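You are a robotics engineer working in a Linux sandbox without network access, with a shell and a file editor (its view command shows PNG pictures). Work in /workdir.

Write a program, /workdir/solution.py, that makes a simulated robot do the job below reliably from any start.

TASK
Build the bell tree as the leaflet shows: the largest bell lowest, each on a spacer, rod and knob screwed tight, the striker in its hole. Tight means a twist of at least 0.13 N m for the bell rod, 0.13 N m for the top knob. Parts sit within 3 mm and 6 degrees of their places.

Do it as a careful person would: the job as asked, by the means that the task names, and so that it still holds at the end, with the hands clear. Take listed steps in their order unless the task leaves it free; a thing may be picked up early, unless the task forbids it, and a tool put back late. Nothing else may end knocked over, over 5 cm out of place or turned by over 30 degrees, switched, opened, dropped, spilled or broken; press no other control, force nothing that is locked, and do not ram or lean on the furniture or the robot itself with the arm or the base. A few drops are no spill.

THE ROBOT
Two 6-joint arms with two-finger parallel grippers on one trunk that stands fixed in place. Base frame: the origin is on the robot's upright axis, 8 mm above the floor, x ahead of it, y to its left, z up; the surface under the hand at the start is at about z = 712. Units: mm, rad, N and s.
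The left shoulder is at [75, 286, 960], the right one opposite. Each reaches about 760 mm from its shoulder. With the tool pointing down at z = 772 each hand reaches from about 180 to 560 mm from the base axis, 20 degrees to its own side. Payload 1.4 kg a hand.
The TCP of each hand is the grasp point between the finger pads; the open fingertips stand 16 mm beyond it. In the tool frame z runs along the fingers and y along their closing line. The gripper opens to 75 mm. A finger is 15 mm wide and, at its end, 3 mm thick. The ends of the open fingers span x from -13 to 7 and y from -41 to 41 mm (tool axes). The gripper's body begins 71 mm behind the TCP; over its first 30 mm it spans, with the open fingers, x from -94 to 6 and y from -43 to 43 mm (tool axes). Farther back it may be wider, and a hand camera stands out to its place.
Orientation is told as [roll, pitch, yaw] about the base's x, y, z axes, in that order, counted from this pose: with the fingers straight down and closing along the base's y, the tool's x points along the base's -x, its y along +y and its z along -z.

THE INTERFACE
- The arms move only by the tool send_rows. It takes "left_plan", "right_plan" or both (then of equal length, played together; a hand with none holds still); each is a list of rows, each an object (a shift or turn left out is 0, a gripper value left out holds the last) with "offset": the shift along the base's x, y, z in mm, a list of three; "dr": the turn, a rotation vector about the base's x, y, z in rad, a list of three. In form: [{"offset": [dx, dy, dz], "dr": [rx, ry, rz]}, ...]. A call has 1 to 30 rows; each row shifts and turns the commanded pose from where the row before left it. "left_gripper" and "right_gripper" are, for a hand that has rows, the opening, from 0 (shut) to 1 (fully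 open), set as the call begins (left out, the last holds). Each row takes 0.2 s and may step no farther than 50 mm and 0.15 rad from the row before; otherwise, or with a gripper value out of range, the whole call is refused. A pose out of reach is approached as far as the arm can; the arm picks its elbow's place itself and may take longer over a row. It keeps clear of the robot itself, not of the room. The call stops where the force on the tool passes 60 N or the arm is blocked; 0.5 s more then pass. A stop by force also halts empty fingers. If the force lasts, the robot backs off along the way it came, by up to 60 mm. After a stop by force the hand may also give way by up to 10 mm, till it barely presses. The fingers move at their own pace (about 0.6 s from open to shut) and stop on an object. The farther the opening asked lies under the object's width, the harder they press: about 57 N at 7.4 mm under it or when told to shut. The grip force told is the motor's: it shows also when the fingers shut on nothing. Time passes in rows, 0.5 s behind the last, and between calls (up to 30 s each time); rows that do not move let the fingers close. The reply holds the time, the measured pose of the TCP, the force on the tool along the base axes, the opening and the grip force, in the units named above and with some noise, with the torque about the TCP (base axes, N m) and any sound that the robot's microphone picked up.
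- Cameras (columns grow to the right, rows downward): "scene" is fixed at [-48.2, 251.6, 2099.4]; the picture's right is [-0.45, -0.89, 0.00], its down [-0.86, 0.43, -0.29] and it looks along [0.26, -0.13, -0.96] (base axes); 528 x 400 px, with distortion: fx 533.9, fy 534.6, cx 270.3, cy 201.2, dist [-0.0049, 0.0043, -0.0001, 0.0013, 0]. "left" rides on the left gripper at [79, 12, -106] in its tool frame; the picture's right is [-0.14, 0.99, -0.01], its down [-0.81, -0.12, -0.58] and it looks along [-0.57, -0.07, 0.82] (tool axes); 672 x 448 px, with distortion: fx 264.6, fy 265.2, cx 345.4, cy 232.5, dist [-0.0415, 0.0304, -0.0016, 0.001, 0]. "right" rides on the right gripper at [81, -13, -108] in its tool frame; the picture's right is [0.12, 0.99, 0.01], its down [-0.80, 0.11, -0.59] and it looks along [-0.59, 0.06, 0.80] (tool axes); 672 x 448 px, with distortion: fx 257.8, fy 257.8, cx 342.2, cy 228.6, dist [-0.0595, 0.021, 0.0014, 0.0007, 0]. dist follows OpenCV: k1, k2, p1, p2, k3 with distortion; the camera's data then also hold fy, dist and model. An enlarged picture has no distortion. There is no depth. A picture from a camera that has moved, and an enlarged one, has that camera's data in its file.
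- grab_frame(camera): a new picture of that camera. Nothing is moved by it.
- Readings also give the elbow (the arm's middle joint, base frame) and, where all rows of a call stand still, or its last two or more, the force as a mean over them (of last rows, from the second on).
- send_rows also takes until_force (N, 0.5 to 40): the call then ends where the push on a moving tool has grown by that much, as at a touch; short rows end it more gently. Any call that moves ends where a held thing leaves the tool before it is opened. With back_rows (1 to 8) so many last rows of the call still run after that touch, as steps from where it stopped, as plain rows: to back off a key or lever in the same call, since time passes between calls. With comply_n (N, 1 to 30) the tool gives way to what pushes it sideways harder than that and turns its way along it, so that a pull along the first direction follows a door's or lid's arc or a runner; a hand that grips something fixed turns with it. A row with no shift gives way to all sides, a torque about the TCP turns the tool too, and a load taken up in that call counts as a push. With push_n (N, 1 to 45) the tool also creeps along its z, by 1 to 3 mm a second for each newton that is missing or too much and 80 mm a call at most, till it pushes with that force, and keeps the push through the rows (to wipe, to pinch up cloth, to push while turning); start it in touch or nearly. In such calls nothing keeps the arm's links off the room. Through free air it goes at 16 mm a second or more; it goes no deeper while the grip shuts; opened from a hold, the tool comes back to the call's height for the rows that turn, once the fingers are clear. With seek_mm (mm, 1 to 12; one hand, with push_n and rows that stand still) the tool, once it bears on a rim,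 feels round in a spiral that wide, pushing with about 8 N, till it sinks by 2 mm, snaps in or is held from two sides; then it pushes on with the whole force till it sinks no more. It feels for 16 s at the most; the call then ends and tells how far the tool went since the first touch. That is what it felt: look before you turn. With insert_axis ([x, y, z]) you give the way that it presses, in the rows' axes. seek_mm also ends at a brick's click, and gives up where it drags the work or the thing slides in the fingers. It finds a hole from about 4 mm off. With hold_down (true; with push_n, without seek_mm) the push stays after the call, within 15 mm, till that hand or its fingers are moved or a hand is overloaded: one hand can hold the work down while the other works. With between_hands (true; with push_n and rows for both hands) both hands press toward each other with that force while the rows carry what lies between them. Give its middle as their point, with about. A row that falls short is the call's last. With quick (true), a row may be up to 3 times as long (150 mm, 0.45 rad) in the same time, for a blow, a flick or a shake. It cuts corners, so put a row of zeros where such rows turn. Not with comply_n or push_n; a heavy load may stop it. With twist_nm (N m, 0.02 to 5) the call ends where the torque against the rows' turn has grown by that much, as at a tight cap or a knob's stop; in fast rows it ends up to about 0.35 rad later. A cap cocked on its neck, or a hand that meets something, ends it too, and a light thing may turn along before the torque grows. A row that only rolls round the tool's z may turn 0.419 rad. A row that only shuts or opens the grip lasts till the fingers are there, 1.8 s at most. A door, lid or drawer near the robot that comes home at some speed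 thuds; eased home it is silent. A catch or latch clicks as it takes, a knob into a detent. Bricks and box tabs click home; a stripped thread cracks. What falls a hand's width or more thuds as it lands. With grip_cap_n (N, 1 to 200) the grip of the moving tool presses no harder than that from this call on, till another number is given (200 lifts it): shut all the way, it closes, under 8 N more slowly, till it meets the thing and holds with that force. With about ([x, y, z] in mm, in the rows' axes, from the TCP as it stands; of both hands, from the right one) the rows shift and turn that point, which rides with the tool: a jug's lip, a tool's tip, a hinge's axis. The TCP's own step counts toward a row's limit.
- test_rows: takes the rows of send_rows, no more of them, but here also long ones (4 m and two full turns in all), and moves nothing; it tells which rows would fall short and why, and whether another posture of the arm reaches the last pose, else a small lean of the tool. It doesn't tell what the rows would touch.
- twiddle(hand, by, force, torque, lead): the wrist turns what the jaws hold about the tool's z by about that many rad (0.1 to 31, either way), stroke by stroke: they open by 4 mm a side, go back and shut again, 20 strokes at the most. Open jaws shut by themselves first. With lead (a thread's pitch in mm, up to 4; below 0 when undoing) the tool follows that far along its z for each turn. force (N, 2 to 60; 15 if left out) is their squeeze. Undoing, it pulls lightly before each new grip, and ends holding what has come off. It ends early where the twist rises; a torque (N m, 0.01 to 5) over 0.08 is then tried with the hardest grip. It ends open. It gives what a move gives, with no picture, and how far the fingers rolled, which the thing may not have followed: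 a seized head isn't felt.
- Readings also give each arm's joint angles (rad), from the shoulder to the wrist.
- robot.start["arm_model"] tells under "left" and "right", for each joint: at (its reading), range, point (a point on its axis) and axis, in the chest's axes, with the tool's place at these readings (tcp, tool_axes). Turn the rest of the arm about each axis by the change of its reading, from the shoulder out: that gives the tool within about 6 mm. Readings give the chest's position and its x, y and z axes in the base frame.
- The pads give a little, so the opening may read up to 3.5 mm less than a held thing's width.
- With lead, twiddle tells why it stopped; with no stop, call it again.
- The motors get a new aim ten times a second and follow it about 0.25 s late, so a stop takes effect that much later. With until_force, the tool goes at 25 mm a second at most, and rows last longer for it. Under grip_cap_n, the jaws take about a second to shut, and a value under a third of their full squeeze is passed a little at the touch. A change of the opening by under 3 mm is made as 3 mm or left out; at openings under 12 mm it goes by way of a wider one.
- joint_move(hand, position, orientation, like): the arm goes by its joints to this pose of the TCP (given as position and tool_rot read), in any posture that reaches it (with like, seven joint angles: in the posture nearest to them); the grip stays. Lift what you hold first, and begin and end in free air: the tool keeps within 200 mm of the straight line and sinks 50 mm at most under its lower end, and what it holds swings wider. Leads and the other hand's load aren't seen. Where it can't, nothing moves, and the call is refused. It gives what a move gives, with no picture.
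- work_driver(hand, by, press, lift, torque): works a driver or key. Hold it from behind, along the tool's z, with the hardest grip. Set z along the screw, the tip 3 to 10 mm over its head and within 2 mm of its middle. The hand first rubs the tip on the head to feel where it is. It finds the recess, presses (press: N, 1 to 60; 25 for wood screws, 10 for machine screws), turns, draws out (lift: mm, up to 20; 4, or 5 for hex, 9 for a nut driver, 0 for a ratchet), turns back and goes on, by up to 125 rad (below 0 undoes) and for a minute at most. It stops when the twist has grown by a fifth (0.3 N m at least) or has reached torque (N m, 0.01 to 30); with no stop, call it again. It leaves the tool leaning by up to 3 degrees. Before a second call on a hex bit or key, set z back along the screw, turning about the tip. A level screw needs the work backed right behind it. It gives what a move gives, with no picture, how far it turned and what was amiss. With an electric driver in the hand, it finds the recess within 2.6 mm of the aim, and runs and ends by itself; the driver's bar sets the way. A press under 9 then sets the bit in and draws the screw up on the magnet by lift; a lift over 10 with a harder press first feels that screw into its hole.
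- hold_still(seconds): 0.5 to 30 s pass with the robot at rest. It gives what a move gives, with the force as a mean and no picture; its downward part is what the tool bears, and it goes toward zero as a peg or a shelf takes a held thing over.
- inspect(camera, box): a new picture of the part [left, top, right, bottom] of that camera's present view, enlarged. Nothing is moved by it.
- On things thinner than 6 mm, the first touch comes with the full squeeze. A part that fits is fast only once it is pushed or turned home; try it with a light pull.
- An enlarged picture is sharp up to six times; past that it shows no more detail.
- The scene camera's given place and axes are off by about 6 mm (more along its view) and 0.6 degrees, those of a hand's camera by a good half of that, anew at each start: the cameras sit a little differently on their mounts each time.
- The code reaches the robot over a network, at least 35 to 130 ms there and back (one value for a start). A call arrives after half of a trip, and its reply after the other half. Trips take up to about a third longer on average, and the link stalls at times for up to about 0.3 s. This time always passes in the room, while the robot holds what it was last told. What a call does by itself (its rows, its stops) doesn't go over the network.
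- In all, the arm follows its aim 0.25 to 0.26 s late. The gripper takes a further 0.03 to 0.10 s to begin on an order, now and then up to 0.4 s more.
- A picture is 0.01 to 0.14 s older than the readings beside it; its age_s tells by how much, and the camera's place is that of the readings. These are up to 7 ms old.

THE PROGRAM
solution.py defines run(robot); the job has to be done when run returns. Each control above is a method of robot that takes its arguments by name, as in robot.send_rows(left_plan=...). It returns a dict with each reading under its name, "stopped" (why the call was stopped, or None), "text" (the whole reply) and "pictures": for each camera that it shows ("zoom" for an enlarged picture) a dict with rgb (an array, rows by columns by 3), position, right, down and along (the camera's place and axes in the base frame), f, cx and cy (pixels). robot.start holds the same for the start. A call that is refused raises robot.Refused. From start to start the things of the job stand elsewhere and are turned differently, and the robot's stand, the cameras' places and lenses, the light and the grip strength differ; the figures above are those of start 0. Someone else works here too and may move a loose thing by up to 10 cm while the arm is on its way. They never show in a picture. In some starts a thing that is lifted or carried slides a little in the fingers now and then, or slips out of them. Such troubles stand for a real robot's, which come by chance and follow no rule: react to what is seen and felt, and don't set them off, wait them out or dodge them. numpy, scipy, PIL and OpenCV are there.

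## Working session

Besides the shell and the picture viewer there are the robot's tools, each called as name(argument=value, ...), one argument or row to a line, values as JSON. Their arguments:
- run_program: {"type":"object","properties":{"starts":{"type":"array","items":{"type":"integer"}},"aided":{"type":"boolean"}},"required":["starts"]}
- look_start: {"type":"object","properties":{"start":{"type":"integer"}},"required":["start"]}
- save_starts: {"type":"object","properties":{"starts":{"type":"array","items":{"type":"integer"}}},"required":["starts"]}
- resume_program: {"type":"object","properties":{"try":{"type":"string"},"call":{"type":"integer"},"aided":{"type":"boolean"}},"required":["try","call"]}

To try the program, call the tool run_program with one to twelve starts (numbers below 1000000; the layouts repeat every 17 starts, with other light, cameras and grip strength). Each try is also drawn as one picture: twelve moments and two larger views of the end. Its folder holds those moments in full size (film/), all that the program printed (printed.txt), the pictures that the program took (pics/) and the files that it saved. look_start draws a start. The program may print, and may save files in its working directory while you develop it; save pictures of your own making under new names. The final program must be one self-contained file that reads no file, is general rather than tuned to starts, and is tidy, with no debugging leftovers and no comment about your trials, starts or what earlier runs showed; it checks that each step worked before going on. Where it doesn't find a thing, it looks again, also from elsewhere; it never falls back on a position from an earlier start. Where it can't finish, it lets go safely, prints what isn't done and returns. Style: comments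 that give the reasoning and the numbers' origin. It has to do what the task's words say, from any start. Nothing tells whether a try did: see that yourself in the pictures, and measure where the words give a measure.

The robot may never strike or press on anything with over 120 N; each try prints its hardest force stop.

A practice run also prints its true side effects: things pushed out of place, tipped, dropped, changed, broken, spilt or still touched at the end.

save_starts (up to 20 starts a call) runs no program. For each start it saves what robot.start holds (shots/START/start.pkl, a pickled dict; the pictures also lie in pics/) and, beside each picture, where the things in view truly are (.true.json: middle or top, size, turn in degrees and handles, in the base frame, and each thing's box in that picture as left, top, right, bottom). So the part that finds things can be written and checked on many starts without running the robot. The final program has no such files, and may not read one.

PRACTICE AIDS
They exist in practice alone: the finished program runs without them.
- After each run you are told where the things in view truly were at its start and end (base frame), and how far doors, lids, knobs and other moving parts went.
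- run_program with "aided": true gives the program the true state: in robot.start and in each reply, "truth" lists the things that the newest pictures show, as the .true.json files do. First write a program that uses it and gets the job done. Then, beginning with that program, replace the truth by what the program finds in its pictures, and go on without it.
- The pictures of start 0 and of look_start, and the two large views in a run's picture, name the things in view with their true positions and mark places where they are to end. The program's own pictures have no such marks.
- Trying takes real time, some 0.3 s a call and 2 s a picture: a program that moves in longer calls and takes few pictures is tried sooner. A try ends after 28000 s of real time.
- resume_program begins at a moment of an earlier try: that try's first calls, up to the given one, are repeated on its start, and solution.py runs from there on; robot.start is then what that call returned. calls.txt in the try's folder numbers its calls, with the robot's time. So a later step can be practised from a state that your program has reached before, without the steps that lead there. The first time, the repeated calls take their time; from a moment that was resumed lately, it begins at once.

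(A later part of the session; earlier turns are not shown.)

```bash
cd /workdir && cat src/a_geom.py src/b_view.py src/c_calib.py
```

```text
import collections
import contextlib
import functools
import itertools

import cv2
import numpy as np
from scipy import ndimage, sparse
from scipy.optimize import least_squares
from scipy.spatial.distance import cdist
from scipy.spatial.transform import Rotation

UP = np.array([0.0, 0.0, 1.0])
HANDS = ("left", "right")


class Trouble(Exception):
    """A step did not work; the text tells what was seen or felt."""


class OutOfReach(Trouble):
    """An arm could not take a pose; it has touched nothing."""


# ------------------------------------------------------------------ geometry
# Poses are 4 x 4 matrices, lengths mm, angles rad.

def unit(v):
    v = np.asarray(v, float)
    return v / np.maximum(np.linalg.norm(v, axis=-1, keepdims=True), 1e-12)


def norm(v):
    return np.linalg.norm(v, axis=-1)


def angle(a, b):
    return np.arccos(np.clip(np.sum(unit(a) * unit(b), axis=-1), -1, 1))


def turn(vector):
    return Rotation.from_rotvec(vector).as_matrix()


def turn_vector(matrix):
    return Rotation.from_matrix(matrix).as_rotvec()


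def turn_onto(a, b):
    """The least turn that takes direction a to direction b."""
    return turn(unit(np.cross(a, b) + [1e-9, 0, 0]) * angle(a, b))


def pose(rotation=np.eye(3), place=(0, 0, 0)):
    shape = np.broadcast_shapes(np.shape(rotation)[:-2], np.shape(place)[:-1])
    result = np.zeros(shape + (4, 4))
    result[..., :3, :3], result[..., :3, 3], result[..., 3, 3] = rotation, place, 1
    return result


def shifted(frame, by):
    return pose(place=by) @ frame


def turned(frame, vector, about):
    rotation = turn(vector)
    return pose(rotation, about - rotation @ about) @ frame


def apply(frame, points):
    points = np.asarray(points, float)
    if points.ndim == 1:
        return frame[..., :3, :3] @ points + frame[..., :3, 3]
    return points @ np.swapaxes(frame[..., :3, :3], -1, -2) + frame[..., None, :3, 3]


def straight(start, end, step, step_angle=0.1):
    """Poses on the straight way from start (left out) to end."""
    shift = end[:3, 3] - start[:3, 3]
    spin = turn_vector(end[:3, :3] @ start[:3, :3].T)
    count = int(max(1, np.ceil(norm(shift) / step), np.ceil(norm(spin) / step_angle)))
    share = np.arange(1, count + 1)[:, None] / count
    return pose(turn(share * spin) @ start[:3, :3], start[:3, 3] + share * shift)


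inverse = np.linalg.inv


# ---------------------------------------------------------------- kinematics
# Link lengths and joint ranges are those of robot.start["arm_model"]. The six angles here are: swing about the
# upright, shoulder, elbow, wrist pitch, wrist side tilt (0 in the middle) and roll.

ARM_FOOT = {"left": np.array([60.0, 300.0, 960.0]), "right": np.array([60.0, -300.0, 960.0])}
SHOULDER_OUT, UPPER_ARM, FOREARM, ELBOW_CRANK, WRIST_LINK = 20.0, 264.0, 252.25, 0.2402, 74.0
WRIST_TO_TCP = np.array([44.0, 0.0, 166.3])
JOINT_RANGE = np.array([[-2.5, -1.53, 0.45, -1.535, -1.3, -2.059], [2.5, 2.05, 3.05, 1.535, 1.3, 2.059]])


def forward(hand, q):
    """Tool pose, and each joint's point and axis, for joint angles q[..., 6]."""
    q = np.asarray(q, float)
    zero = np.zeros_like(q[..., 0])
    out = np.stack([np.cos(q[..., 0]), np.sin(q[..., 0]), zero], -1)
    side = np.cross(UP, out)

    def leaning(by):
        return np.sin(by)[..., None] * out + np.cos(by)[..., None] * UP

    shoulder = ARM_FOOT[hand] + SHOULDER_OUT * out
    elbow = shoulder + UPPER_ARM * leaning(q[..., 1])
    pitch = elbow + FOREARM * leaning(q[..., 1] + q[..., 2] - ELBOW_CRANK)
    link = leaning(q[..., 1] + q[..., 2] + q[..., 3])
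    wrist = pitch + WRIST_LINK * link
    across = np.cross(side, link)
    tilt, roll = q[..., 4, None], q[..., 5, None]
    z = np.cos(tilt) * link - np.sin(tilt) * side
    x = np.cos(roll) * across + np.sin(roll) * np.cross(z, across)
    rotation = np.stack([x, np.cross(z, x), z], -1)
    points = np.stack([shoulder - SHOULDER_OUT * out, shoulder, elbow, pitch, wrist, wrist], -2)
    axes = np.stack([0 * out + UP, side, side, side, across, z], -2)
    return pose(rotation, wrist + rotation @ WRIST_TO_TCP), points, axes


def joint_angles(hand, tool):
    """Joint angles (elbow up) for tool poses; out of reach the elbow comes out straight, which is out of range."""
    rotation = tool[..., :3, :3]
    x, z = rotation[..., 0], rotation[..., 2]
    wrist = tool[..., :3, 3] - rotation @ WRIST_TO_TCP - ARM_FOOT[hand]
    out = unit(wrist * [1, 1, 0])
    side = np.cross(UP, out)
    lean = np.arctan2(np.sum(z * out, -1), z[..., 2]) % (2 * np.pi)
    r = norm(wrist[..., :2]) - SHOULDER_OUT - WRIST_LINK * np.sin(lean)
    h = wrist[..., 2] - WRIST_LINK * np.cos(lean)
    bend = np.arccos(np.clip((r * r + h * h - UPPER_ARM ** 2 - FOREARM ** 2) / (2 * UPPER_ARM * FOREARM), -1, 1))
    shoulder = np.arctan2(r, h) - np.arctan2(FOREARM * np.sin(bend), UPPER_ARM + FOREARM * np.cos(bend))
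    across = np.cos(lean)[..., None] * out - np.sin(lean)[..., None] * UP
    return np.stack([np.arctan2(out[..., 1], out[..., 0]), shoulder, bend + ELBOW_CRANK,
                     lean - shoulder - bend - ELBOW_CRANK, -np.arcsin(np.clip(np.sum(z * side, -1), -1, 1)),
                     np.arctan2(np.sum(x * np.cross(z, across), -1), np.sum(x * across, -1))], -1)


def joint_room(q):
    """How far the joint nearest to an end of its range is from it."""
    return np.minimum(q - JOINT_RANGE[0], JOINT_RANGE[1] - q).min(-1)


# The gripper in tool axes, from the task's figures and as the other hand's camera sees it. A finger is a wedge;
# each row is z, the x of its back and its thickness there. Its front, toward the camera, is straight at x = 7.
FINGER_SECTIONS = [(16, -4, 3), (0, -20, 5), (-12, -32, 7.5), (-38, -64, 17), (-52, -96, 20), (-71, -96, 20)]
FINGER_FRONT = 7.0


def box_corners(*spans):
    return np.array(list(itertools.product(*spans)), float)


def gripper_pieces(opening):
    """Corners of convex pieces that make up the fingers, the gripper's body and the wrist."""
    pieces = [np.vstack([box_corners((FINGER_FRONT, back), side * (opening / 2 + np.array([0, thick])), [z])
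                         for z, back, thick in pair])
              for side in (-1, 1) for pair in zip(FINGER_SECTIONS, FINGER_SECTIONS[1:])]
    return pieces + [box_corners((-94, 7), (-46, 46), (-82, -58)), box_corners((-92, -13), (-31, 31), (-195, -82))]


# ------------------------------------------------------------------ pictures

class View:
    """A picture with its lens data and the pose of its camera (x right, y down, z along the view)."""

    def __init__(self, picture):
        self.rgb = np.asarray(picture["rgb"])
        self.focal = np.array([picture["f"], picture.get("fy", picture["f"])], float)
        self.centre = np.array([picture["cx"], picture["cy"]]) - 0.5      # cx and cy count from the first pixel's corner
        self.dist = np.array(picture.get("dist", np.zeros(5)), float)
        self.size = np.array(self.rgb.shape[1::-1])
        axes = np.column_stack([picture["right"], picture["down"], picture["along"]])
        self.frame = pose(Rotation.from_matrix(axes).as_matrix(), picture["position"])
        # Filled in by the arm that took the picture:
        self.hand = self.joints = self.play = self.tool = self.opening = None

    @property
    def place(self):
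        return self.frame[:3, 3]

    def tones(self):
        """The colours with the dark ones spread out, so that black and brown parts show their edges too."""
        return 16 * np.sqrt(self.rgb.astype(np.float32) + 10)

    def noise(self):
        """The slope of the tones that the camera's grain alone seldom reaches."""
        return 0.25 + 3 * np.median(norm(np.diff(cv2.GaussianBlur(self.tones, (0, 0), 1.3)[::4], axis=1)))

    def local(self, points):
        return (np.asarray(points, float) - self.place) @ self.frame[:3, :3]

    def project(self, points):
        local = self.local(points)
        depth = np.maximum(local[..., 2], 1e-3)
        x, y = local[..., 0] / depth, local[..., 1] / depth
        # The lens polynomial only holds within the picture; far outside it must not fold points back in.
        x, y = np.clip(x, -3, 3), np.clip(y, -3, 3)
        r2 = np.minimum(x * x + y * y, 4)
        k1, k2, p1, p2, k3 = self.dist
        gain = 1 + r2 * (k1 + r2 * (k2 + r2 * k3))
        return self.centre + self.focal * np.stack([x * gain + 2 * p1 * x * y + p2 * (r2 + 2 * x * x),
                                                    y * gain + p1 * (r2 + 2 * y * y) + 2 * p2 * x * y], -1)

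    def sights(self, pixels):
        """Lines of sight in the camera's axes, scaled to depth 1."""
        matrix = np.array([[self.focal[0], 0, self.centre[0]], [0, self.focal[1], self.centre[1]], [0, 0, 1]])
        flat = cv2.undistortPointsIter(np.asarray(pixels, float).reshape(-1, 1, 2), matrix, self.dist, None, None,
                                       (cv2.TERM_CRITERIA_COUNT, 20, 0)).reshape(-1, 2)
        return np.column_stack([flat, np.ones(len(flat))])

    def rays(self, pixels):
        return unit(self.sights(pixels) @ self.frame[:3, :3].T)

    def inside(self, pixels, border=0):
        return np.all((pixels >= border) & (pixels <= self.size - 1 - border), axis=-1)

    def pixels_per_mm(self, point):
        return self.focal[0] / np.maximum(self.local(point)[..., 2], 1)


def sample(image, pixels):
    """Image values at pixels[rows, columns, 2], interpolated."""
    return cv2.remap(image, np.asarray(pixels, np.float32), None, cv2.INTER_LINEAR, borderMode=cv2.BORDER_REPLICATE)


def nearest_to_lines(starts, directions, groups=None):
    """For each group of lines, the point nearest to them all."""
    groups = np.zeros(len(starts), int) if groups is None else groups
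    across = np.eye(3) - directions[:, :, None] * directions[:, None, :]
    matrix, target = np.zeros((groups.max() + 1, 3, 3)), np.zeros((groups.max() + 1, 3, 1))
    np.add.at(matrix, groups, across)
    np.add.at(target, groups, across @ starts[:, :, None])
    return np.linalg.solve(matrix + 1e-9 * np.eye(3), target)[:, :, 0]


# ---------------------------------------------------------- self-calibration
# The readings come from the motors. The links stand off them by an offset in each joint, by a sag under the
# hand's weight and by the play of the swing joint, and the camera sits a little off its told place. All that is
# found anew at each start, from the fingertips in the hand's own camera and from pictures of the table.

FINGER_END = np.array([6.3, 1.6, 14.8])     # middle of the last 1.5 mm of a finger as its camera sees it; y from the pad
HAND_WEIGHT_AT = np.array([-38.0, 0.0, -120.0])
SWING_PLAY = 0.0025
# Expected size of: 6 offsets, 4 sags (at a lever of 300 mm), the play, 3 turns of the camera on its bracket,
# 2 tilts and 3 shifts of the arm's foot.
ERROR_MEAN = np.r_[np.radians([0, 0, 0, 0, 0, 0, -0.35, -0.05, -1.0, -1.8, -0.12, 0, 0, 0, 0, 0]), 0, 0, 0]
ERROR_SPREAD = np.r_[np.radians([2, 1, 1, 4, 3, 4, 0.2, 0.25, 0.6, 1.5, 0.04, 0.25, 0.25, 0.25, 1.2, 1.2]), 3, 3, 3]
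JOINT_SCATTER = np.radians([0.05, 0.04, 0.05, 0.06, 0.08, 0.08])


class ArmModel:
    """Turns poses as they are read into true ones, and back."""

    def __init__(self, hand, start):
        told = start["arm_model"][hand]
        tool = pose(Rotation.from_matrix(np.transpose(told["tool_axes"])).as_matrix(),
                    np.add(told["tcp"], ARM_FOOT[hand] * UP))
        self.hand = hand
        self.told_mount = inverse(tool) @ View(start["pictures"][hand]).frame
        self.mount_shift = np.zeros(3)
        self.errors = ERROR_MEAN.copy()

    def mount(self, errors=None):
        """The camera in tool axes. It turns about the fingertips, since those were measured directly."""
        errors = self.errors if errors is None else errors
        return turned(shifted(self.told_mount, self.mount_shift), errors[11:14], FINGER_END * [1, 0, 1])

    def joint_error(self, q, play, errors=None):
        errors = self.errors if errors is None else errors
        tool, points, axes = forward(self.hand, q)
        lever = np.cross(axes, apply(tool, HAND_WEIGHT_AT)[..., None, :] - points)[..., 2] / 300
        slack = np.multiply.outer(play, np.eye(6)[0]) + np.tanh(lever / 0.02) * [0, 0, 0, 1, 1, 1]
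        return errors[:6] + lever * np.r_[0, errors[6:10], errors[9]] + slack * errors[10]

    def foot(self, errors=None):
        errors = self.errors if errors is None else errors
        return turned(pose(place=errors[16:]), np.r_[errors[14:16], 0], ARM_FOOT[self.hand])

    def true_pose(self, q, play=0.0, errors=None):
        """Where the tool is when the joints read q. play is -1 or 1 after a swing one way or the other."""
        return self.foot(errors) @ forward(self.hand, q + self.joint_error(q, play, errors))[0]

    def read_joints(self, true):
        """What the joints read when the tool truly has this pose."""
        q = joint_angles(self.hand, inverse(self.foot()) @ true)
        return q - self.joint_error(q - self.joint_error(q, 0.0), 0.0)

    def register(self, view, play):
        """Give a new picture the true poses of its camera and tool."""
        view.hand, view.play = self.hand, play
        view.joints = joint_angles(self.hand, view.frame @ inverse(self.told_mount))
        self.correct(view)

    def correct(self, view, scatter=0.0):
        view.tool = self.true_pose(view.joints + scatter, view.play)
        view.frame = view.tool @ self.mount()

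    def fit_mount(self, sightings):
        """Shift the camera so that its lines of sight meet the fingertips; gives the worst miss."""
        tips, sights = map(np.array, zip(*sightings))
        rays = unit(sights @ self.told_mount[:3, :3].T)
        place = nearest_to_lines(tips, rays)[0]
        self.mount_shift = place - self.told_mount[:3, 3]
        return norm(np.cross(tips - place, rays)).max()


def finger_end(side, opening):
    return FINGER_END * [1, side, 1] + [0, side * opening / 2, 0]


def find_finger_end(view, side):
    """Line of sight to a fingertip: the black finger rises from the picture's lower edge against a light ground."""
    expected = apply(view.tool, finger_end(side, view.opening))
    pixel, scale = view.project(expected), view.pixels_per_mm(expected)
    across = unit(view.project(expected + view.tool[:3, 1]) - pixel)
    offsets = np.stack(np.meshgrid(*map(np.arange, view.size)), -1) - pixel
    sideways, outward = offsets @ across / scale, offsets @ [across[1], -across[0]] / scale
    window = (np.abs(sideways) < 10) & (np.abs(outward + 2) < 13)
    grey = cv2.GaussianBlur(view.rgb.astype(np.float32).mean(2), (0, 0), 0.8)
    black, ground = np.percentile(grey[window], [1, 60])
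    labels, count = ndimage.label(ndimage.binary_opening(window & (grey < 0.8 * black + 0.2 * ground), iterations=3))
    if count == 0 or black > 0.6 * ground:
        return None
    core = labels == 1 + np.bincount(labels.ravel())[1:].argmax()
    finger = ndimage.binary_dilation(core, iterations=int(1.5 * scale), mask=grey < 0.5 * (black + ground))
    end = np.sort(outward[finger])[-8:].mean()
    weight = np.clip((outward[finger] - end + 1.5) * scale + 0.5, 0, 1)
    return view.sights(pixel + np.average(offsets[finger], axis=0, weights=weight))[0]


def gripper_mask(view, margin=1.5):
    """Where the camera sees its own gripper."""
    mask = np.zeros(view.size[::-1], np.uint8)
    for piece in gripper_pieces(view.opening):
        pixels = np.clip(view.project(apply(view.tool, piece)), -2e4, 2e4)
        cv2.fillConvexPoly(mask, cv2.convexHull(np.round(pixels).astype(np.int32)), 1)
    reach = int(round(margin * view.pixels_per_mm(view.tool[:3, 3])))
    return cv2.dilate(mask, cv2.getStructuringElement(cv2.MORPH_ELLIPSE, (2 * reach + 1,) * 2)) > 0


def feature_tracks(views):
    """Spots that are seen in several pictures: arrays of picture number, spot number and line of sight."""
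    sift = cv2.SIFT_create(600, contrastThreshold=0.015, enable_precise_upscale=True)
    sights, looks = [], []
    for view in views:
        free = (~gripper_mask(view, 8)).astype(np.uint8)
        spots, look = sift.detectAndCompute(cv2.cvtColor(view.rgb, cv2.COLOR_RGB2GRAY), free)
        sights.append(view.sights([spot.pt for spot in spots]) if spots else np.zeros((0, 3)))
        looks.append(np.sqrt(look / look.sum(1, keepdims=True)) if spots else np.zeros((0, 128)))
    first = np.cumsum([0] + [len(s) for s in sights])
    links = []
    for i, j in itertools.combinations([k for k in range(len(views)) if len(sights[k]) > 20], 2):
        unlike = 1 - looks[i] @ looks[j].T
        partner, two = unlike.argmin(1), np.partition(unlike, 1, axis=1)
        mine = np.nonzero((unlike.argmin(0)[partner] == np.arange(len(partner))) & (two[:, 0] < 0.55 * two[:, 1]))[0]
        if len(mine) < 18:
            continue
        _, fits = cv2.findEssentialMat(sights[i][mine, :2], sights[j][partner[mine], :2], np.eye(3),
                                       cv2.USAC_MAGSAC, 0.999, 1 / views[i].focal[0])
        if fits is not None and np.count_nonzero(fits) >= 16:
            links += [(two[k, 0], first[i] + k, first[j] + partner[k]) for k in mine[fits.ravel() > 0]]
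    # Join the best links first, and never two spots of one picture: the leaflet repeats its drawings.
    picture = np.repeat(np.arange(len(views)), np.diff(first))
    groups = [{int(p): k} for k, p in enumerate(picture)]
    for _, a, b in sorted(links):
        if not groups[a].keys() & groups[b].keys():
            joined = {**groups[a], **groups[b]}
            for k in joined.values():
                groups[k] = joined
    keep = np.array([len(group) >= 4 for group in groups], bool)
    if keep.sum() < 300:
        raise Trouble("the pictures share too few spots to calibrate the arms")
    spot = np.unique(np.array([min(group.values()) for group in groups])[keep], return_inverse=True)[1]
    return picture[keep], spot, np.vstack(sights)[keep]


def calibrate(models, views):
    """Bundle adjustment of both arms' errors; gives the spots' places, and as columns the changes of the errors
    that the pictures leave open."""
    picture, spot, sight = feature_tracks(views)
    count, size = len(views), len(ERROR_MEAN)
    joints, play = np.array([v.joints for v in views]), np.array([v.play for v in views])
    side = np.array([HANDS.index(v.hand) for v in views])
    focal = np.array([v.focal[0] for v in views])[picture]
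    mean = np.r_[ERROR_MEAN, ERROR_MEAN, np.zeros(6 * count)]
    spread = np.r_[ERROR_SPREAD, ERROR_SPREAD, np.tile(JOINT_SCATTER, count)]

    def cameras(state):
        values, frames = mean + spread * state, np.zeros((count, 4, 4))
        for k, hand in enumerate(HANDS):
            own, errors = side == k, values[k * size:(k + 1) * size]
            q = joints[own] + values[2 * size:].reshape(-1, 6)[own]
            frames[own] = models[hand].true_pose(q, play[own], errors) @ models[hand].mount(errors)
        return frames

    def blocks(values, column, columns):
        return sparse.bsr_matrix((values, column, np.arange(len(column) + 1)),
                                 shape=(len(column) * values.shape[1], columns * values.shape[2])).tocsr()

    state = np.zeros(len(mean))
    frames = cameras(state)
    points = nearest_to_lines(frames[picture, :3, 3], unit((frames[picture, :3, :3] @ sight[..., None])[..., 0]), spot)
    # Misses start at some 20 pixels (4 degrees); what counts as a mismatch is narrowed down from there.
    for tolerance in (30, 30, 20, 10, 6, 4, 3, 2, 1.5, 1, 1, 0.7, 0.7, 0.7):
        slope = np.zeros((6 * count, len(state)))
        for k in range(len(state)):
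            moved = cameras(state + 1e-3 * (np.arange(len(state)) == k))
            slope[:, k] = 1e3 * np.hstack([moved[:, :3, 3] - frames[:, :3, 3], turn_vector(
                moved[:, :3, :3] @ np.swapaxes(frames[:, :3, :3], 1, 2))]).ravel()
        to_local = np.swapaxes(frames[picture, :3, :3], 1, 2)
        reach = points[spot] - frames[picture, :3, 3]
        local = (to_local @ reach[..., None])[..., 0]
        depth = np.maximum(local[:, 2:], 100)
        flat = local[:, :2] / depth
        miss = focal[:, None] * (flat - sight[:, :2])
        weight = (local[:, 2] > 100) / np.sqrt(tolerance ** 2 + 2 * norm(miss) ** 2)
        by_point = (to_local[:, :2] - flat[..., None] * to_local[:, 2:]) * (weight * focal / depth[:, 0])[:, None, None]
        by_camera = blocks(np.concatenate([-by_point, np.cross(by_point, reach[:, None])], 2), picture, count)
        stiffness = np.tile(1e-6 * np.eye(3), (len(points), 1, 1))
        np.add.at(stiffness, spot, np.swapaxes(by_point, 1, 2) @ by_point)
        give = blocks(inverse(stiffness), np.arange(len(points)), len(points))
        by_point, pull = blocks(by_point, spot, len(points)), (miss * weight[:, None]).ravel()
        coupling = (by_camera.T @ by_point).toarray()
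        reduced = (by_camera.T @ by_camera).toarray() - coupling @ (give @ coupling.T)
        gradient = by_camera.T @ pull - coupling @ (give @ (by_point.T @ pull))
        doubt = inverse(slope.T @ reduced @ slope + np.eye(len(state)))
        step = -doubt @ (slope.T @ gradient + state)
        points -= (give @ (by_point.T @ pull + coupling.T @ (slope @ step))).reshape(-1, 3)
        state += step
        frames = cameras(state)
    values = mean + spread * state
    for k, hand in enumerate(HANDS):
        models[hand].errors = values[k * size:(k + 1) * size]
    for view, scatter in zip(views, values[2 * size:].reshape(-1, 6)):
        models[view.hand].correct(view, scatter)
    good = norm(miss) < 1
    if np.bincount(side[picture[good]], minlength=2).min() < 200:
        raise Trouble("the pictures do not agree well enough to calibrate the arms")
    leeway = spread[:2 * size, None] * np.linalg.cholesky(doubt[:2 * size, :2 * size])
    return points[np.bincount(spot[good], minlength=len(points)) >= 5], leeway
```

```bash
cd /workdir && cat src/d_shape.py src/e_survey.py
```

```text
# --------------------------------------------------------- the parts' shapes
# All parts are turned parts. Their outlines were measured in enlarged pictures; a whole set is some percent
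# larger or smaller, and that scale is measured anew.

CRISP, THREAD, FLUTED = 0.05, 0.12, 0.4     # kinds of edge, by how far they stray from their circle
PLAIN, UNSEEN = 0.0, -1.0                   # a corner that shows only as an outline, and one that never shows


class Shape:
    """Rows of radius, height and kind of edge, running outward along the foot, up the side and in along the top."""

    RIM, STEP = 12.0, 0.1       # margin and cell of the table of distances

    def __init__(self, name, *outline):
        rows = np.array(outline, float)
        self.name, self.outline, self.roughness = name, rows[:, :2], rows[:, 2]
        self.radius, self.height = self.outline.max(0)
        mirrored = np.where(self.outline[:, :1] > 0, self.outline, self.outline - [self.RIM, 0])
        solid = np.zeros(np.int32((self.outline.max(0)[::-1] + 2 * self.RIM) / self.STEP), np.uint8)
        cv2.fillPoly(solid, [np.int32(np.round((mirrored + self.RIM) / self.STEP))], 1)
        self.distances = self.STEP * (cv2.distanceTransform(1 - solid, cv2.DIST_L2, 5)
                                      - cv2.distanceTransform(solid, cv2.DIST_L2, 5))

    def distance(self, radius, height):
        row, column = (height + self.RIM) / self.STEP + 0.5, (radius + self.RIM) / self.STEP + 0.5
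        i, j = np.clip(row, 0, len(self.distances) - 1), np.minimum(column, self.distances.shape[1] - 1)
        return self.distances[i.astype(int), j.astype(int)] + self.STEP * np.hypot(row - i, column - j)

    def edges(self, eye_radius, eye_height):
        """Rows of point, tangent and roughness for the creases and outlines seen from an eye on the x side."""
        step = np.roll(self.outline, -1, 0) - self.outline
        normal = unit(step)[:, ::-1] * [1, -1]
        sway = normal[:, 0] * eye_radius + 1e-9
        steady = np.sum(normal * ([0, eye_height] - self.outline), 1)     # a face shows where sway cos + steady > 0
        rows = []
        for k, ((r, h), rough) in enumerate(zip(self.outline, self.roughness)):
            if rough == UNSEEN:
                continue
            around = np.linspace(0, 2 * np.pi, int(18 * np.sqrt(r)), endpoint=False)
            below, above = (sway[i] * np.cos(around) + steady[i] > 0 for i in (k - 1, k))
            rows += [(r * np.cos(a), r * np.sin(a), h, -np.sin(a), np.cos(a), 0, max(rough, CRISP))
                     for a in around[(below | above) if rough else (below != above)]]
            if abs(steady[k]) < abs(sway[k]) and r + step[k, 0] / 2 > 0:
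                count = int(np.ceil(norm(step[k]) / 1.5))
                rough = max(CRISP, min(rough, np.roll(self.roughness, -1)[k]))
                for a in np.array([-1, 1]) * np.arccos(-steady[k] / sway[k]):
                    spread = np.array([[np.cos(a), np.sin(a), 0], UP])
                    rows += [(*(self.outline[k] + share * step[k]) @ spread, *unit(step[k]) @ spread, rough)
                             for share in (np.arange(count) + 0.5) / count]
        return np.array(rows)


def bell_shape(colour, r):
    """Skirt with a coloured band, shoulder, flat top with a coloured ring, chamfered bore."""
    return Shape(colour + " bell", (r - 2, 0, CRISP), (r, 0, CRISP), (r + 0.1, 2.8, CRISP), (r + 0.1, 8.85, CRISP),
                 (r - 2, 13.8, PLAIN), (10.96, 19, CRISP), (8.43, 19, CRISP), (5.62, 19, CRISP), (4.63, 17.8, CRISP),
                 (4.63, 15.7, CRISP), (5.62, 14.5, CRISP), (10, 14.5, PLAIN), (r - 2, 8.5, PLAIN))


BELLS = [bell_shape(colour, 29 - 2 * k) for k, colour in enumerate("red orange yellow green teal blue purple".split())]
SPACER = Shape("spacer", (4.52, 1.03, CRISP), (5.5, 0, CRISP), (7.8, 0, CRISP), (7.8, 19.35, CRISP), (5.5, 19.35, CRISP),
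               (4.52, 18.32, CRISP))
KNOB = Shape("knob", (0, 14, PLAIN), (4.2, 14, PLAIN), (4.2, 1.2, CRISP), (5.4, 0, CRISP), (12.8, 0, FLUTED),
             (12.8, 19.3, FLUTED), (11.04, 22, CRISP), (0, 22, PLAIN))
ROD = Shape("rod", (0, 0, PLAIN), (12.8, 0, FLUTED), (12.8, 19.3, FLUTED), (11.04, 22, CRISP), (3.98, 22, CRISP),
            (3.98, 191, CRISP), (3.93, 199.7, THREAD), (2.97, 201.5, CRISP), (0, 201.5, PLAIN))
STUD = Shape("stud", (0, 0, PLAIN), (3.97, 0, THREAD), (3.97, 8.7, THREAD), (2.97, 10.5, CRISP), (0, 10.5, PLAIN))
STRIKER = Shape("striker", (0, 0, PLAIN), (2.95, 0, CRISP), (2.95, 85, CRISP), (6, 85, CRISP), (7, 86, CRISP),
                (7, 137, CRISP), (5, 140, CRISP), (0, 140, PLAIN))
HOLDER = Shape("striker's holder", (4.5, 0, PLAIN), (12.8, 0, THREAD), (12.8, 21.8, THREAD), (4.5, 21.8, THREAD))
# The wood around the striker's hole, drawn as a flat plate of which only the inner rim shows.
HOLE = Shape("striker's hole", (3.9, 0, UNSEEN), (9, 0, UNSEEN), (9, 1, UNSEEN), (3.9, 1, CRISP))


class Thing:
    """A shape somewhere: the middle of its foot and its axis."""

    def __init__(self, shape, foot, axis, scale):
        self.shape, self.foot, self.axis, self.scale = shape, np.array(foot, float), unit(axis), scale
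        self.match = 0.0        # the share of its edges that its last pictures showed
        self.doubt = None       # the covariance of the place found in them

    @property
    def radius(self):
        return self.scale * self.shape.radius

    @property
    def height(self):
        return self.scale * self.shape.height

    @property
    def middle(self):
        return self.foot + self.height / 2 * self.axis

    @property
    def top(self):
        return self.foot + self.height * self.axis

    @property
    def lying(self):
        return abs(self.axis[2]) < 0.6

    @property
    def upward(self):
        """The way off the face on which it rests."""
        return UP if self.lying else np.sign(self.axis[2]) * self.axis

    def width(self, closing=(0, 1, 0)):
        """Its size between fingers that close along this line; the rod is gripped by its shaft."""
        if abs(self.axis @ closing) > 0.7:
            return self.height
        return 8 * self.scale if self.shape is ROD else 2 * self.radius

    def at(self, level):
        return self.foot + level * self.axis

    def upright(self, foot):
        return Thing(self.shape, foot, UP, self.scale)

    def lowest(self, direction):
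        along = self.axis @ direction
        return self.foot @ direction + self.scale * (self.shape.outline @ [-np.sqrt(max(1 - along ** 2, 0)), along]).min()

    def carried(self, frame):
        return Thing(self.shape, apply(frame, self.foot), frame[:3, :3] @ self.axis, self.scale)

    def distance(self, points):
        offset = (points - self.foot) / self.scale
        height = offset @ self.axis
        radius = np.sqrt(np.maximum(np.einsum("...i,...i", offset, offset) - height * height, 0))
        return self.scale * self.shape.distance(radius, height)

    def edges(self, view, others=()):
        """Points on the edges that a picture should show, with their normals in the picture and their roughness."""
        eye = (view.place - self.foot) / self.scale
        across = unit(np.cross(self.axis, eye) + 1e-9)
        axes = np.array([np.cross(across, self.axis), across, self.axis])
        rows = self.shape.edges(*(axes @ eye)[::2])
        points, tangents = self.foot + self.scale * rows[:, :3] @ axes, rows[:, 3:6] @ axes
        pixels = view.project(points)
        normals = unit(view.project(points + 0.1 * tangents) - pixels)[:, ::-1] * [1, -1]
        toward, far = unit(view.place - points)[:, None], norm(view.place - points)[:, None]
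        sight = points[:, None] + toward * np.geomspace(0.5, 70, 60)[:, None]
        shown = view.inside(pixels, 4) & (self.distance(sight).min(1) > -0.16)
        for other in others:
            if getattr(other, "hand", None) != view.hand:
                shown &= other.distance(sight).min(1) > 0.6
        near_hand = view.place - toward * np.minimum(np.arange(40, 170, 2.5), far - 2)[..., None]
        shown &= ~within_gripper((near_hand - view.tool[:3, 3]) @ view.tool[:3, :3], view.opening).any(1)
        return points[shown], normals[shown], rows[shown, 6]


def within_gripper(points, opening):
    """Whether points in tool axes lie in a finger, with a little to spare, or in the gripper's body."""
    x, y, z = points[..., 0], np.abs(points[..., 1]) - opening / 2, points[..., 2]
    levels, backs, thicknesses = np.array(FINGER_SECTIONS[::-1], float).T
    flank = (x < FINGER_FRONT + 1) & (x > np.interp(z, levels, backs) - 1) & (z < levels[-1] + 1)
    return flank & (((y > -0.2) & (y < np.interp(z, levels, thicknesses) + 1.5)) | (z < -56))


# ------------------------------------------------ fitting shapes to pictures

DIRECTIONS = 12


@functools.lru_cache(6)
def edge_map(view, factor):
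    """For each of some directions, how surely an edge runs there, in a picture reduced by this factor."""
    small = cv2.GaussianBlur(cv2.resize(view.tones, None, fx=factor, fy=factor, interpolation=cv2.INTER_AREA),
                             (0, 0), 0.6)
    gx, gy = (cv2.Scharr(small, cv2.CV_32F, *order, scale=1 / 32) for order in ((1, 0), (0, 1)))
    cos2, sin2 = np.mean(gx * gx - gy * gy, 2), np.mean(2 * gx * gy, 2)
    power = np.hypot(cos2, sin2) + 1e-9
    ridge = (power / cv2.dilate(power, np.ones((3, 3)))) * power / (power + 12 * np.median(power) + 1)
    layers = [ridge * np.maximum((cos2 * np.cos(a) + sin2 * np.sin(a)) / power, 0) ** 5
              for a in 2 * np.pi * np.arange(DIRECTIONS) / DIRECTIONS]
    return np.array([cv2.GaussianBlur(cv2.dilate(np.float32(layer), np.ones((3, 3))), (0, 0), 0.7) for layer in layers])


def search(guesses, views, middle, reach, rise, others=(), grain=0.5):
    """Shift each guess by up to reach sideways and rise up or down to where its edges suit best. Best first.
    With one picture the shifts go across the line of sight only."""
    step = max(1.5 * grain, reach / 16)
    shifts = np.stack(np.meshgrid(*[step * np.arange(-(span // step), span // step + 1)
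                                    for span in (reach, reach, rise * (len(views) > 1))]), -1).reshape(-1, 3)
    if len(views) == 1:
        shifts = shifts @ turn_onto(views[0].place - middle, UP)
    slack = np.ones((2 * int(step / grain / 2 + 0.3) + 1,) * 2)
    maps = []
    for view in views:
        factor = np.clip(np.round(56 / (grain * view.pixels_per_mm(middle))), 4, 56) / 56
        layers = edge_map(view, factor)
        moves = np.int32(np.round(factor * (view.project(middle + shifts) - view.project(middle))))
        window = np.abs(moves).max()
        maps.append((factor, np.pad(layers, [(0, 0)] + [(window, window + 1)] * 2), 2 * window + 1, moves + window))
    found = []
    for guess in guesses:
        total, count = np.zeros(len(shifts)), 30       # the 30 keep a guess with few edges from winning by chance
        for view, (factor, layers, size, moves) in zip(views, maps):
            points, normals, _ = guess.edges(view, others)
            pixels = np.int32((view.project(points) + 0.5) * factor)
            direction = np.int32(np.round(np.arctan2(normals[:, 1], normals[:, 0]) / np.pi * DIRECTIONS)) % DIRECTIONS
            score = np.zeros((size, size), np.float32)
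            for (u, v), d in zip(pixels, direction):
                score += layers[d, v:v + size, u:u + size]
            total += (0.3 * score + 0.7 * cv2.dilate(score, slack))[moves[:, 1], moves[:, 0]]
            count += len(points)
        found.append(guess.carried(pose(place=shifts[total.argmax()])))
        found[-1].match = total.max() / count
    return sorted(found, key=lambda thing: -thing.match)


def edge_offsets(view, pixels, normals, reach):
    """For each pixel, how far along its normal the nearest clear edge lies, and how clear it is (0 to 1)."""
    span = int(np.ceil(2 * reach.max())) + 3
    along = np.arange(-span, span + 1)
    lines = pixels[:, None] + along[:, None] * normals[:, None]
    aside = 1.5 * normals[:, None, ::-1] * [1, -1]
    tones = np.array([sample(view.tones, lines + k * aside) for k in (-2, -1, 0, 1, 2)])
    slope = norm(ndimage.gaussian_filter1d(tones.mean(0), 1.1, axis=1, order=1, mode="nearest"))
    askew = norm(ndimage.gaussian_filter1d(tones[3:].mean(0) - tones[:2].mean(0), 1.1, axis=1)) / 4.5
    before, here, after = slope[:, :-2], slope[:, 1:-1], slope[:, 2:]
    clear = (here >= before) * (here > after) * here ** 4 / (here ** 4 + view.noise ** 4 + (2 * askew[:, 1:-1]) ** 4)
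    rows = np.arange(len(pixels))
    best = (clear * here ** 0.3 * np.exp(-0.5 * (along[1:-1] / reach[:, None]) ** 2)).argmax(1)
    before, here, after = before[rows, best], here[rows, best], after[rows, best]
    fine = np.clip(0.5 * (after - before) / (2 * here - before - after + 1e-6), -0.5, 0.5)
    return along[1:-1][best] + fine, clear[rows, best]


VIEW_SCATTER = 0.7      # mm by which a picture may be off against the next, after the calibration


def refine(thing, views, expected, spreads, others=(), pivot=None):
    """Fit a thing's edges to the pictures. spreads tell how far it may be from `expected`: sideways and in
    height (both at the pivot, a height along its axis), in tilt and in scale."""
    pivot = thing.height / 2 if pivot is None else pivot
    scatter = VIEW_SCATTER if len(views) > 1 else 1e-3
    spreads = np.r_[np.array(spreads, float)[[0, 0, 1, 2, 2, 2, 3]], [scatter] * 2 * len(views)]
    drifts, centre = np.zeros((len(views), 2)), thing.foot + pivot * thing.axis
    for k, view in enumerate(views if len(views) > 1 else ()):
        alone = centre + search([thing], [view], centre, 3, 0, others)[0].foot - thing.foot
        drifts[k] = (view.project(alone) - view.project(centre)) / view.pixels_per_mm(centre)
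    for slack in (0.8, 0.6, 0.4, 0.25, 0.15, 0.1, 0.05):
        centre = thing.foot + pivot * thing.axis
        state = np.r_[centre - expected.foot - pivot * expected.axis, np.cross(expected.axis, thing.axis),
                      thing.scale / expected.scale - 1, drifts.ravel()]
        matrix, pull, hits = np.diag(spreads ** -2.0), -state / spreads ** 2, [np.zeros(10)]
        for k, view in enumerate(views):
            points, normals, rough = thing.edges(view, others)
            if len(points) < 8:
                continue
            pixels, size = view.project(points), view.pixels_per_mm(points)
            tolerance = (slack + 1.5 * rough) * size + 0.6
            miss, clear = edge_offsets(view, pixels + drifts[k] * size[:, None], normals, tolerance)
            by_shift = np.stack([np.sum((view.project(points + 0.01 * e) - pixels) * normals, 1) / 0.01
                                 for e in np.eye(3)], 1)
            slopes = np.zeros((len(points), len(state)))
            slopes[:, :7] = np.column_stack([by_shift, np.cross(points - centre, by_shift),
                                             np.sum((points - centre) * by_shift, 1)])
            slopes[:, 7 + 2 * k:9 + 2 * k] = normals * size[:, None]
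            hits.append(clear / (1 + (miss / tolerance) ** 4))
            # Neighbouring points share their errors: a picture counts as 40 measurements at the most.
            weight = hits[-1] * min(0.3, 40 / len(points)) / (rough * size + 0.25) ** 2
            matrix += slopes.T @ (weight[:, None] * slopes)
            pull += slopes.T @ (weight * miss)
        step = np.linalg.solve(matrix, pull)
        axis, growth = turn(step[3:6]) @ thing.axis, 1 + step[6]
        thing = Thing(thing.shape, centre + step[:3] - pivot * growth * axis, axis, thing.scale * growth)
        thing.match, thing.doubt = np.concatenate(hits).mean(), inverse(matrix)[:3, :3]
        drifts += step[7:].reshape(-1, 2)
    return thing


GOOD_MATCH = 0.55       # share of a shape's edges that has to show; a wrong shape or place gets up to about 0.4
FAIR_MATCH = 0.47       # enough where the place is known to a few millimetres


def ring_of_axes(slope, count):
    around = 2 * np.pi * np.arange(count) / count
    return list(np.column_stack([np.sin(slope) * np.cos(around), np.sin(slope) * np.sin(around), [np.cos(slope)] * count]))


def other_ways_to_lie(shape):
    """A bell leans on the mat's edge or lies on its back; the rest lie on their sides or stand on their heads."""
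    if shape in BELLS:
        return ring_of_axes(0.2, 7) + ring_of_axes(0.4, 13) + ring_of_axes(0.6, 18) + [-UP] + ring_of_axes(2.88, 8)
    level = ring_of_axes(np.pi / 2, 32)
    return {SPACER: level[:16], KNOB: level + [-UP], HOLDER: []}.get(shape, ring_of_axes(np.pi / 2, 64))


def right_colour(thing, views):
    """Knob, holder and the rod's foot are much alike in their edges. Against the mat or the table, the logarithm
    of red over blue is about 0.1 for the black knob, 0.6 for wood and 1.2 for brass."""
    spots = thing.at(10) + box_corners(*[range(-4, 5, 2)] * 3)
    ratios = [(np.median(sample(view.rgb, view.project(spots)[None]), (0, 1)) + 4) / (np.median(view.rgb, (0, 1)) + 4)
              for view in views]
    low, high = {KNOB: (-9, 0.3), HOLDER: (0.25, 0.9), ROD: (0.7, 9)}.get(thing.shape, (-9, 9))
    return low < np.mean(np.log(ratios) @ [1, 0, -1]) < high


def identify(middle, radius, views, scale, scale_spread, others=()):
    """The shape and pose that suit the close-ups of a lump best, if any does."""
    shapes = [shape for shape in (*BELLS, SPACER, KNOB, ROD, HOLDER, STRIKER) if views and radius - 7 < shape.radius < radius + 14]
    best = None
    # A standing striker is found by its holder, a fallen one by its handle.
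    for axes in (lambda shape: [UP] * (shape is not STRIKER), other_ways_to_lie):
        guesses = [Thing(shape, middle - (100 if shape is STRIKER else 10) * axis, axis, scale)
                   for shape in shapes for axis in axes(shape)]
        for guess in search(guesses, views, middle, 15, 20, others)[:4] if guesses else ():
            thing = refine(guess, views, guess, (5, 5, 0.2, scale_spread), others, (middle - guess.foot) @ guess.axis)
            if (best is None or thing.match > best.match) and right_colour(thing, views):
                best = thing
        if best is not None and best.match > 0.75:
            break
    return best if best is not None and best.match > GOOD_MATCH else None


def best_fit(thing, views, reach, lean, pivot, others=()):
    """Search around a thing's expected pose, then refine the most promising finds. It may be off by up to reach
    at the pivot (a height on its axis), and by about `lean` in its direction."""
    centre = thing.at(pivot)
    # Directions are tried in steps that move its ends by about a millimetre.
    step = max(1.2 / max(thing.height / 2, thing.radius), lean / 2.5)
    axes = [UP] + [axis for k in range(1, int(1.5 * lean / step) + 1) for axis in ring_of_axes(k * step, 6 * k)]
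    axes = np.array(axes) @ turn_onto(UP, thing.axis).T
    depths = [0] if len(views) > 1 else [0, -3, 3]      # one picture tells the depth only by size
    guesses = [Thing(thing.shape, centre + depth * unit(centre - views[0].place) - pivot * axis, axis, thing.scale)
               for axis in axes for depth in depths]
    spread = max(2, reach / 4)
    fits = [refine(guess, views, thing, (spread, spread, lean, 1e-4), others, pivot)
            for guess in search(guesses, views, centre, reach, min(reach, 6), others)[:2]]
    return max(fits, key=lambda fit: fit.match)


# ----------------------------------------------------------------- obstacles

class Slab:
    """A block: the pose of its top's middle (y along its length), its half sizes and its depth under the top."""

    def __init__(self, frame, half, depth=100.0):
        self.frame, self.half, self.depth = frame, np.array(half, float), depth

    @classmethod
    def spanning(cls, xs, ys, zs):
        return cls(pose(place=(np.mean(xs), np.mean(ys), zs[1])), (np.ptp(xs) / 2, np.ptp(ys) / 2), np.ptp(zs))

    @property
    def top(self):
        return self.frame[2, 3]

    def local(self, points):
        return (points - self.frame[:3, 3]) @ self.frame[:3, :3]

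    def beyond(self, points):
        """How far points lie outside the rectangle, seen from above (below 0 within it)."""
        return (np.abs(self.local(points)[..., :2]) - self.half).max(-1)

    def distance(self, points):
        x, y, z = np.moveaxis(np.abs(self.local(points) + UP * self.depth / 2) - np.r_[self.half, self.depth / 2], -1, 0)
        outside = np.sqrt(np.maximum(x, 0) ** 2 + np.maximum(y, 0) ** 2 + np.maximum(z, 0) ** 2)
        return outside + np.minimum(np.maximum(np.maximum(x, y), z), 0)


class Room:
    """All that the arms have to keep off."""

    NEAR = 70.0     # distances beyond this are of no interest

    def __init__(self):
        self.beam = Slab.spanning((-100, 160), (-425, 425), (812, 893))     # the robot's own, under its shoulders
        self.mast = Slab.spanning((-75, -5), (-35, 35), (893, 2000))        # both as test_rows tells of them
        # Until the table has been looked at, the arms stay above all that may stand there and well within the walls.
        self.unknown = [Slab.spanning((380, 900), (-900, 900), (0, 965)), Slab.spanning((0, 900), (-900, 900), (0, 860))]
        self.walls = [Slab.spanning((-500, 900), ys, (0, 2000)) for ys in ((-900, -485), (620, 900))]
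        self.table = self.mat = self.base = self.battens = self.leaflet = None
        self.things = []

    def distance(self, points, ignore=()):
        gaps = np.full(len(points), self.NEAR)
        for slab in (self.beam, self.mast, self.table, self.mat, self.base, self.battens, self.leaflet, *self.walls, *self.unknown):
            if slab is not None and slab not in ignore:
                gaps = np.minimum(gaps, slab.distance(points))
        things = [thing for thing in self.things if thing not in ignore]
        for thing, apart in zip(things, cdist(np.reshape([thing.middle for thing in things], (-1, 3)), points)):
            near = np.nonzero(apart < np.hypot(thing.radius, thing.height / 2) + gaps)[0]
            if len(near):
                gaps[near] = np.minimum(gaps[near], thing.distance(points[near]))
        return gaps


# ------------------------------------------------------- survey of the table
# Each picture is sorted by colour into mat, table and things. A spot holds a thing if nearly all the pictures that
# show it agree, which drops the leaflet's drawings, the floor and the arms.

TABLE_HEIGHT, MAT_THICKNESS = 712.0, 14.0


def colour_masks(views):
    """For each picture of one camera, masks of the green mat and of what is neither mat nor table."""
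    logs = [np.log(cv2.GaussianBlur(view.rgb.astype(np.float32), (0, 0), 0.8) + 8) for view in views]
    upper = np.vstack([log[:len(log) // 2:4, ::4].reshape(-1, 3) for log in logs])     # the half that looks down
    upper = upper[upper.max(1) < np.log(258)]
    white = np.median(upper[upper.sum(1) > np.percentile(upper.sum(1), 85)] @ (np.eye(3) - 1 / 3), axis=0)
    mat_green = np.percentile((upper - white) @ [-1, 1, 0], 82)
    masks = []
    for log in logs:
        greenish, yellowish, light = (log - white) @ [-1, 1, 0], (log - white) @ [0.5, 0.5, -1], log.mean(2)
        ground = cv2.medianBlur((40 * light).astype(np.uint8), 91) / 40
        coloured = (greenish < -0.13) | (greenish > 2 * mat_green + 0.05) | (yellowish > 0.27) | (yellowish < -0.17)
        mat = ~coloured & (greenish > 0.55 * mat_green)
        masks.append((mat, coloured | (light < ground - np.where(mat, 0.75, 0.3))))
    return masks


def agreement(views, masks, area, cell):
    """A grid of points on a slab's top, and for each the share of the pictures whose mask covers it."""
    # The projection is smooth: it is worked out for every eighth cell and interpolated between them.
    axes = [8 * cell * np.arange(-count, count + 1) for count in np.ceil(area.half / (8 * cell))]
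    points = apply(area.frame, np.stack(np.meshgrid(*axes, [0], indexing="ij"), -1)[:, :, 0])

    def fine(values):
        return cv2.resize(values.astype(np.float32), None, fx=8, fy=8)[4:-4, 4:-4]

    votes = 0
    for view, mask in zip(views, masks):
        free = ~gripper_mask(view, 2)
        free[[0, -1]] = free[:, [0, -1]] = False
        steepness = unit(view.place - points)[..., 2] ** 3      # flat views show a thing's neighbours over it
        votes += sample(np.float32(np.dstack([mask & free, free])), fine(view.project(points))) * fine(steepness)[..., None]
    return fine(points).astype(float), votes[..., 0] / np.maximum(votes[..., 1], 0.6)


def mat_slab(views, masks, heights):
    """The largest green patch, at the height where the pictures agree best on its outline."""
    found = []
    for z in heights:
        points, share = agreement(views, masks, Slab.spanning((100, 750), (-550, 650), (0, z)), 3)
        patch = cv2.morphologyEx(np.uint8(share > 0.5), cv2.MORPH_OPEN, np.ones((7, 7)))
        for outline in cv2.findContours(patch, cv2.RETR_EXTERNAL, cv2.CHAIN_APPROX_NONE)[0]:
            column, row = outline[:, 0].T
            if len(row) > 400:
                found.append((np.hypot(*np.gradient(share))[row, column].mean(), z, points[row, column, :2]))
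    if not found:
        raise Trouble("the mat is not in the pictures")
    _, z, outline = max(found, key=lambda item: item[0])
    middle, size, degrees = cv2.minAreaRect(np.float32(outline))
    yaw = (np.radians(degrees + 90 * (size[0] > size[1])) + np.pi / 2) % np.pi - np.pi / 2
    return Slab(pose(turn(UP * yaw), (*middle, z)), np.sort(size) / 2)


def base_middle(views, masks, mat):
    """The wooden base is by far the largest thing on the mat, and lies square to it."""
    points, share = agreement(views, masks, Slab(shifted(mat.frame, 12 * UP), mat.half), 2)
    cover = cv2.GaussianBlur(cv2.blur(share, (85, 53)), (0, 0), 3)
    return points.reshape(-1, 3)[cover.argmax()]


def lumps(views, masks, room):
    """Middles and rough radii of what lies on the mat and on the table around it."""
    found = []
    for height in (8, 8 - MAT_THICKNESS):
        points, share = agreement(views, masks, Slab(shifted(room.mat.frame, height * UP), room.mat.half + 190), 2)
        local = room.leaflet.local(points)
        allowed = (local[..., 2] > 5) | (np.abs(local[..., 1]) > room.leaflet.half[1] - 25)
        allowed &= (room.table.beyond(points) < 0) & (room.battens.beyond(points) > 0)
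        solid = ndimage.binary_closing(allowed & (cv2.GaussianBlur(share, (0, 0), 0.7) > 0.58), iterations=2)
        depth = 2 * cv2.distanceTransform(np.uint8(allowed & ndimage.binary_fill_holes(solid)), cv2.DIST_L2, 5)
        smooth = cv2.GaussianBlur(depth, (0, 0), 1.2)
        peaks = (smooth > 2.8) & (smooth == cv2.dilate(smooth, np.ones((5, 5))))
        peaks &= np.sign(height) * room.mat.beyond(points) < 12
        found += zip(points[peaks], depth[peaks])
    kept = []
    for middle, radius in sorted(found, key=lambda lump: -lump[1]):
        if all(norm((middle - other)[:2]) > size + 8 for other, size in kept):
            kept.append((middle, radius))
    return kept


def leaflet_slab(points, mat):
    """The leaflet leans behind the mat. Nearly all the spots of the calibration are on its print."""
    points = points[(points[:, 2] > mat.top + 15) & (np.abs(mat.local(points)[:, 0] - 300) < 200)]
    on_it = norm(points - np.median(points, axis=0)) < 250
    for tolerance in (40, 20, 10, 5, 5):
        middle = points[on_it].mean(0)
        normal = np.linalg.svd(points[on_it] - middle, full_matrices=False)[2][2]
        on_it = (np.abs((points - middle) @ normal) < tolerance) & (norm(points - middle) < 350)
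    normal *= -np.sign(normal[0])
    along = unit(np.cross(normal, UP))
    axes = np.column_stack([np.cross(along, normal), along, normal])
    local = (points[on_it] - middle) @ axes
    return Slab(pose(axes, middle + axes @ ((local.min(0) + local.max(0)) / 2 * [1, 1, 0])), np.ptp(local, axis=0)[:2] / 2 + 40)
```

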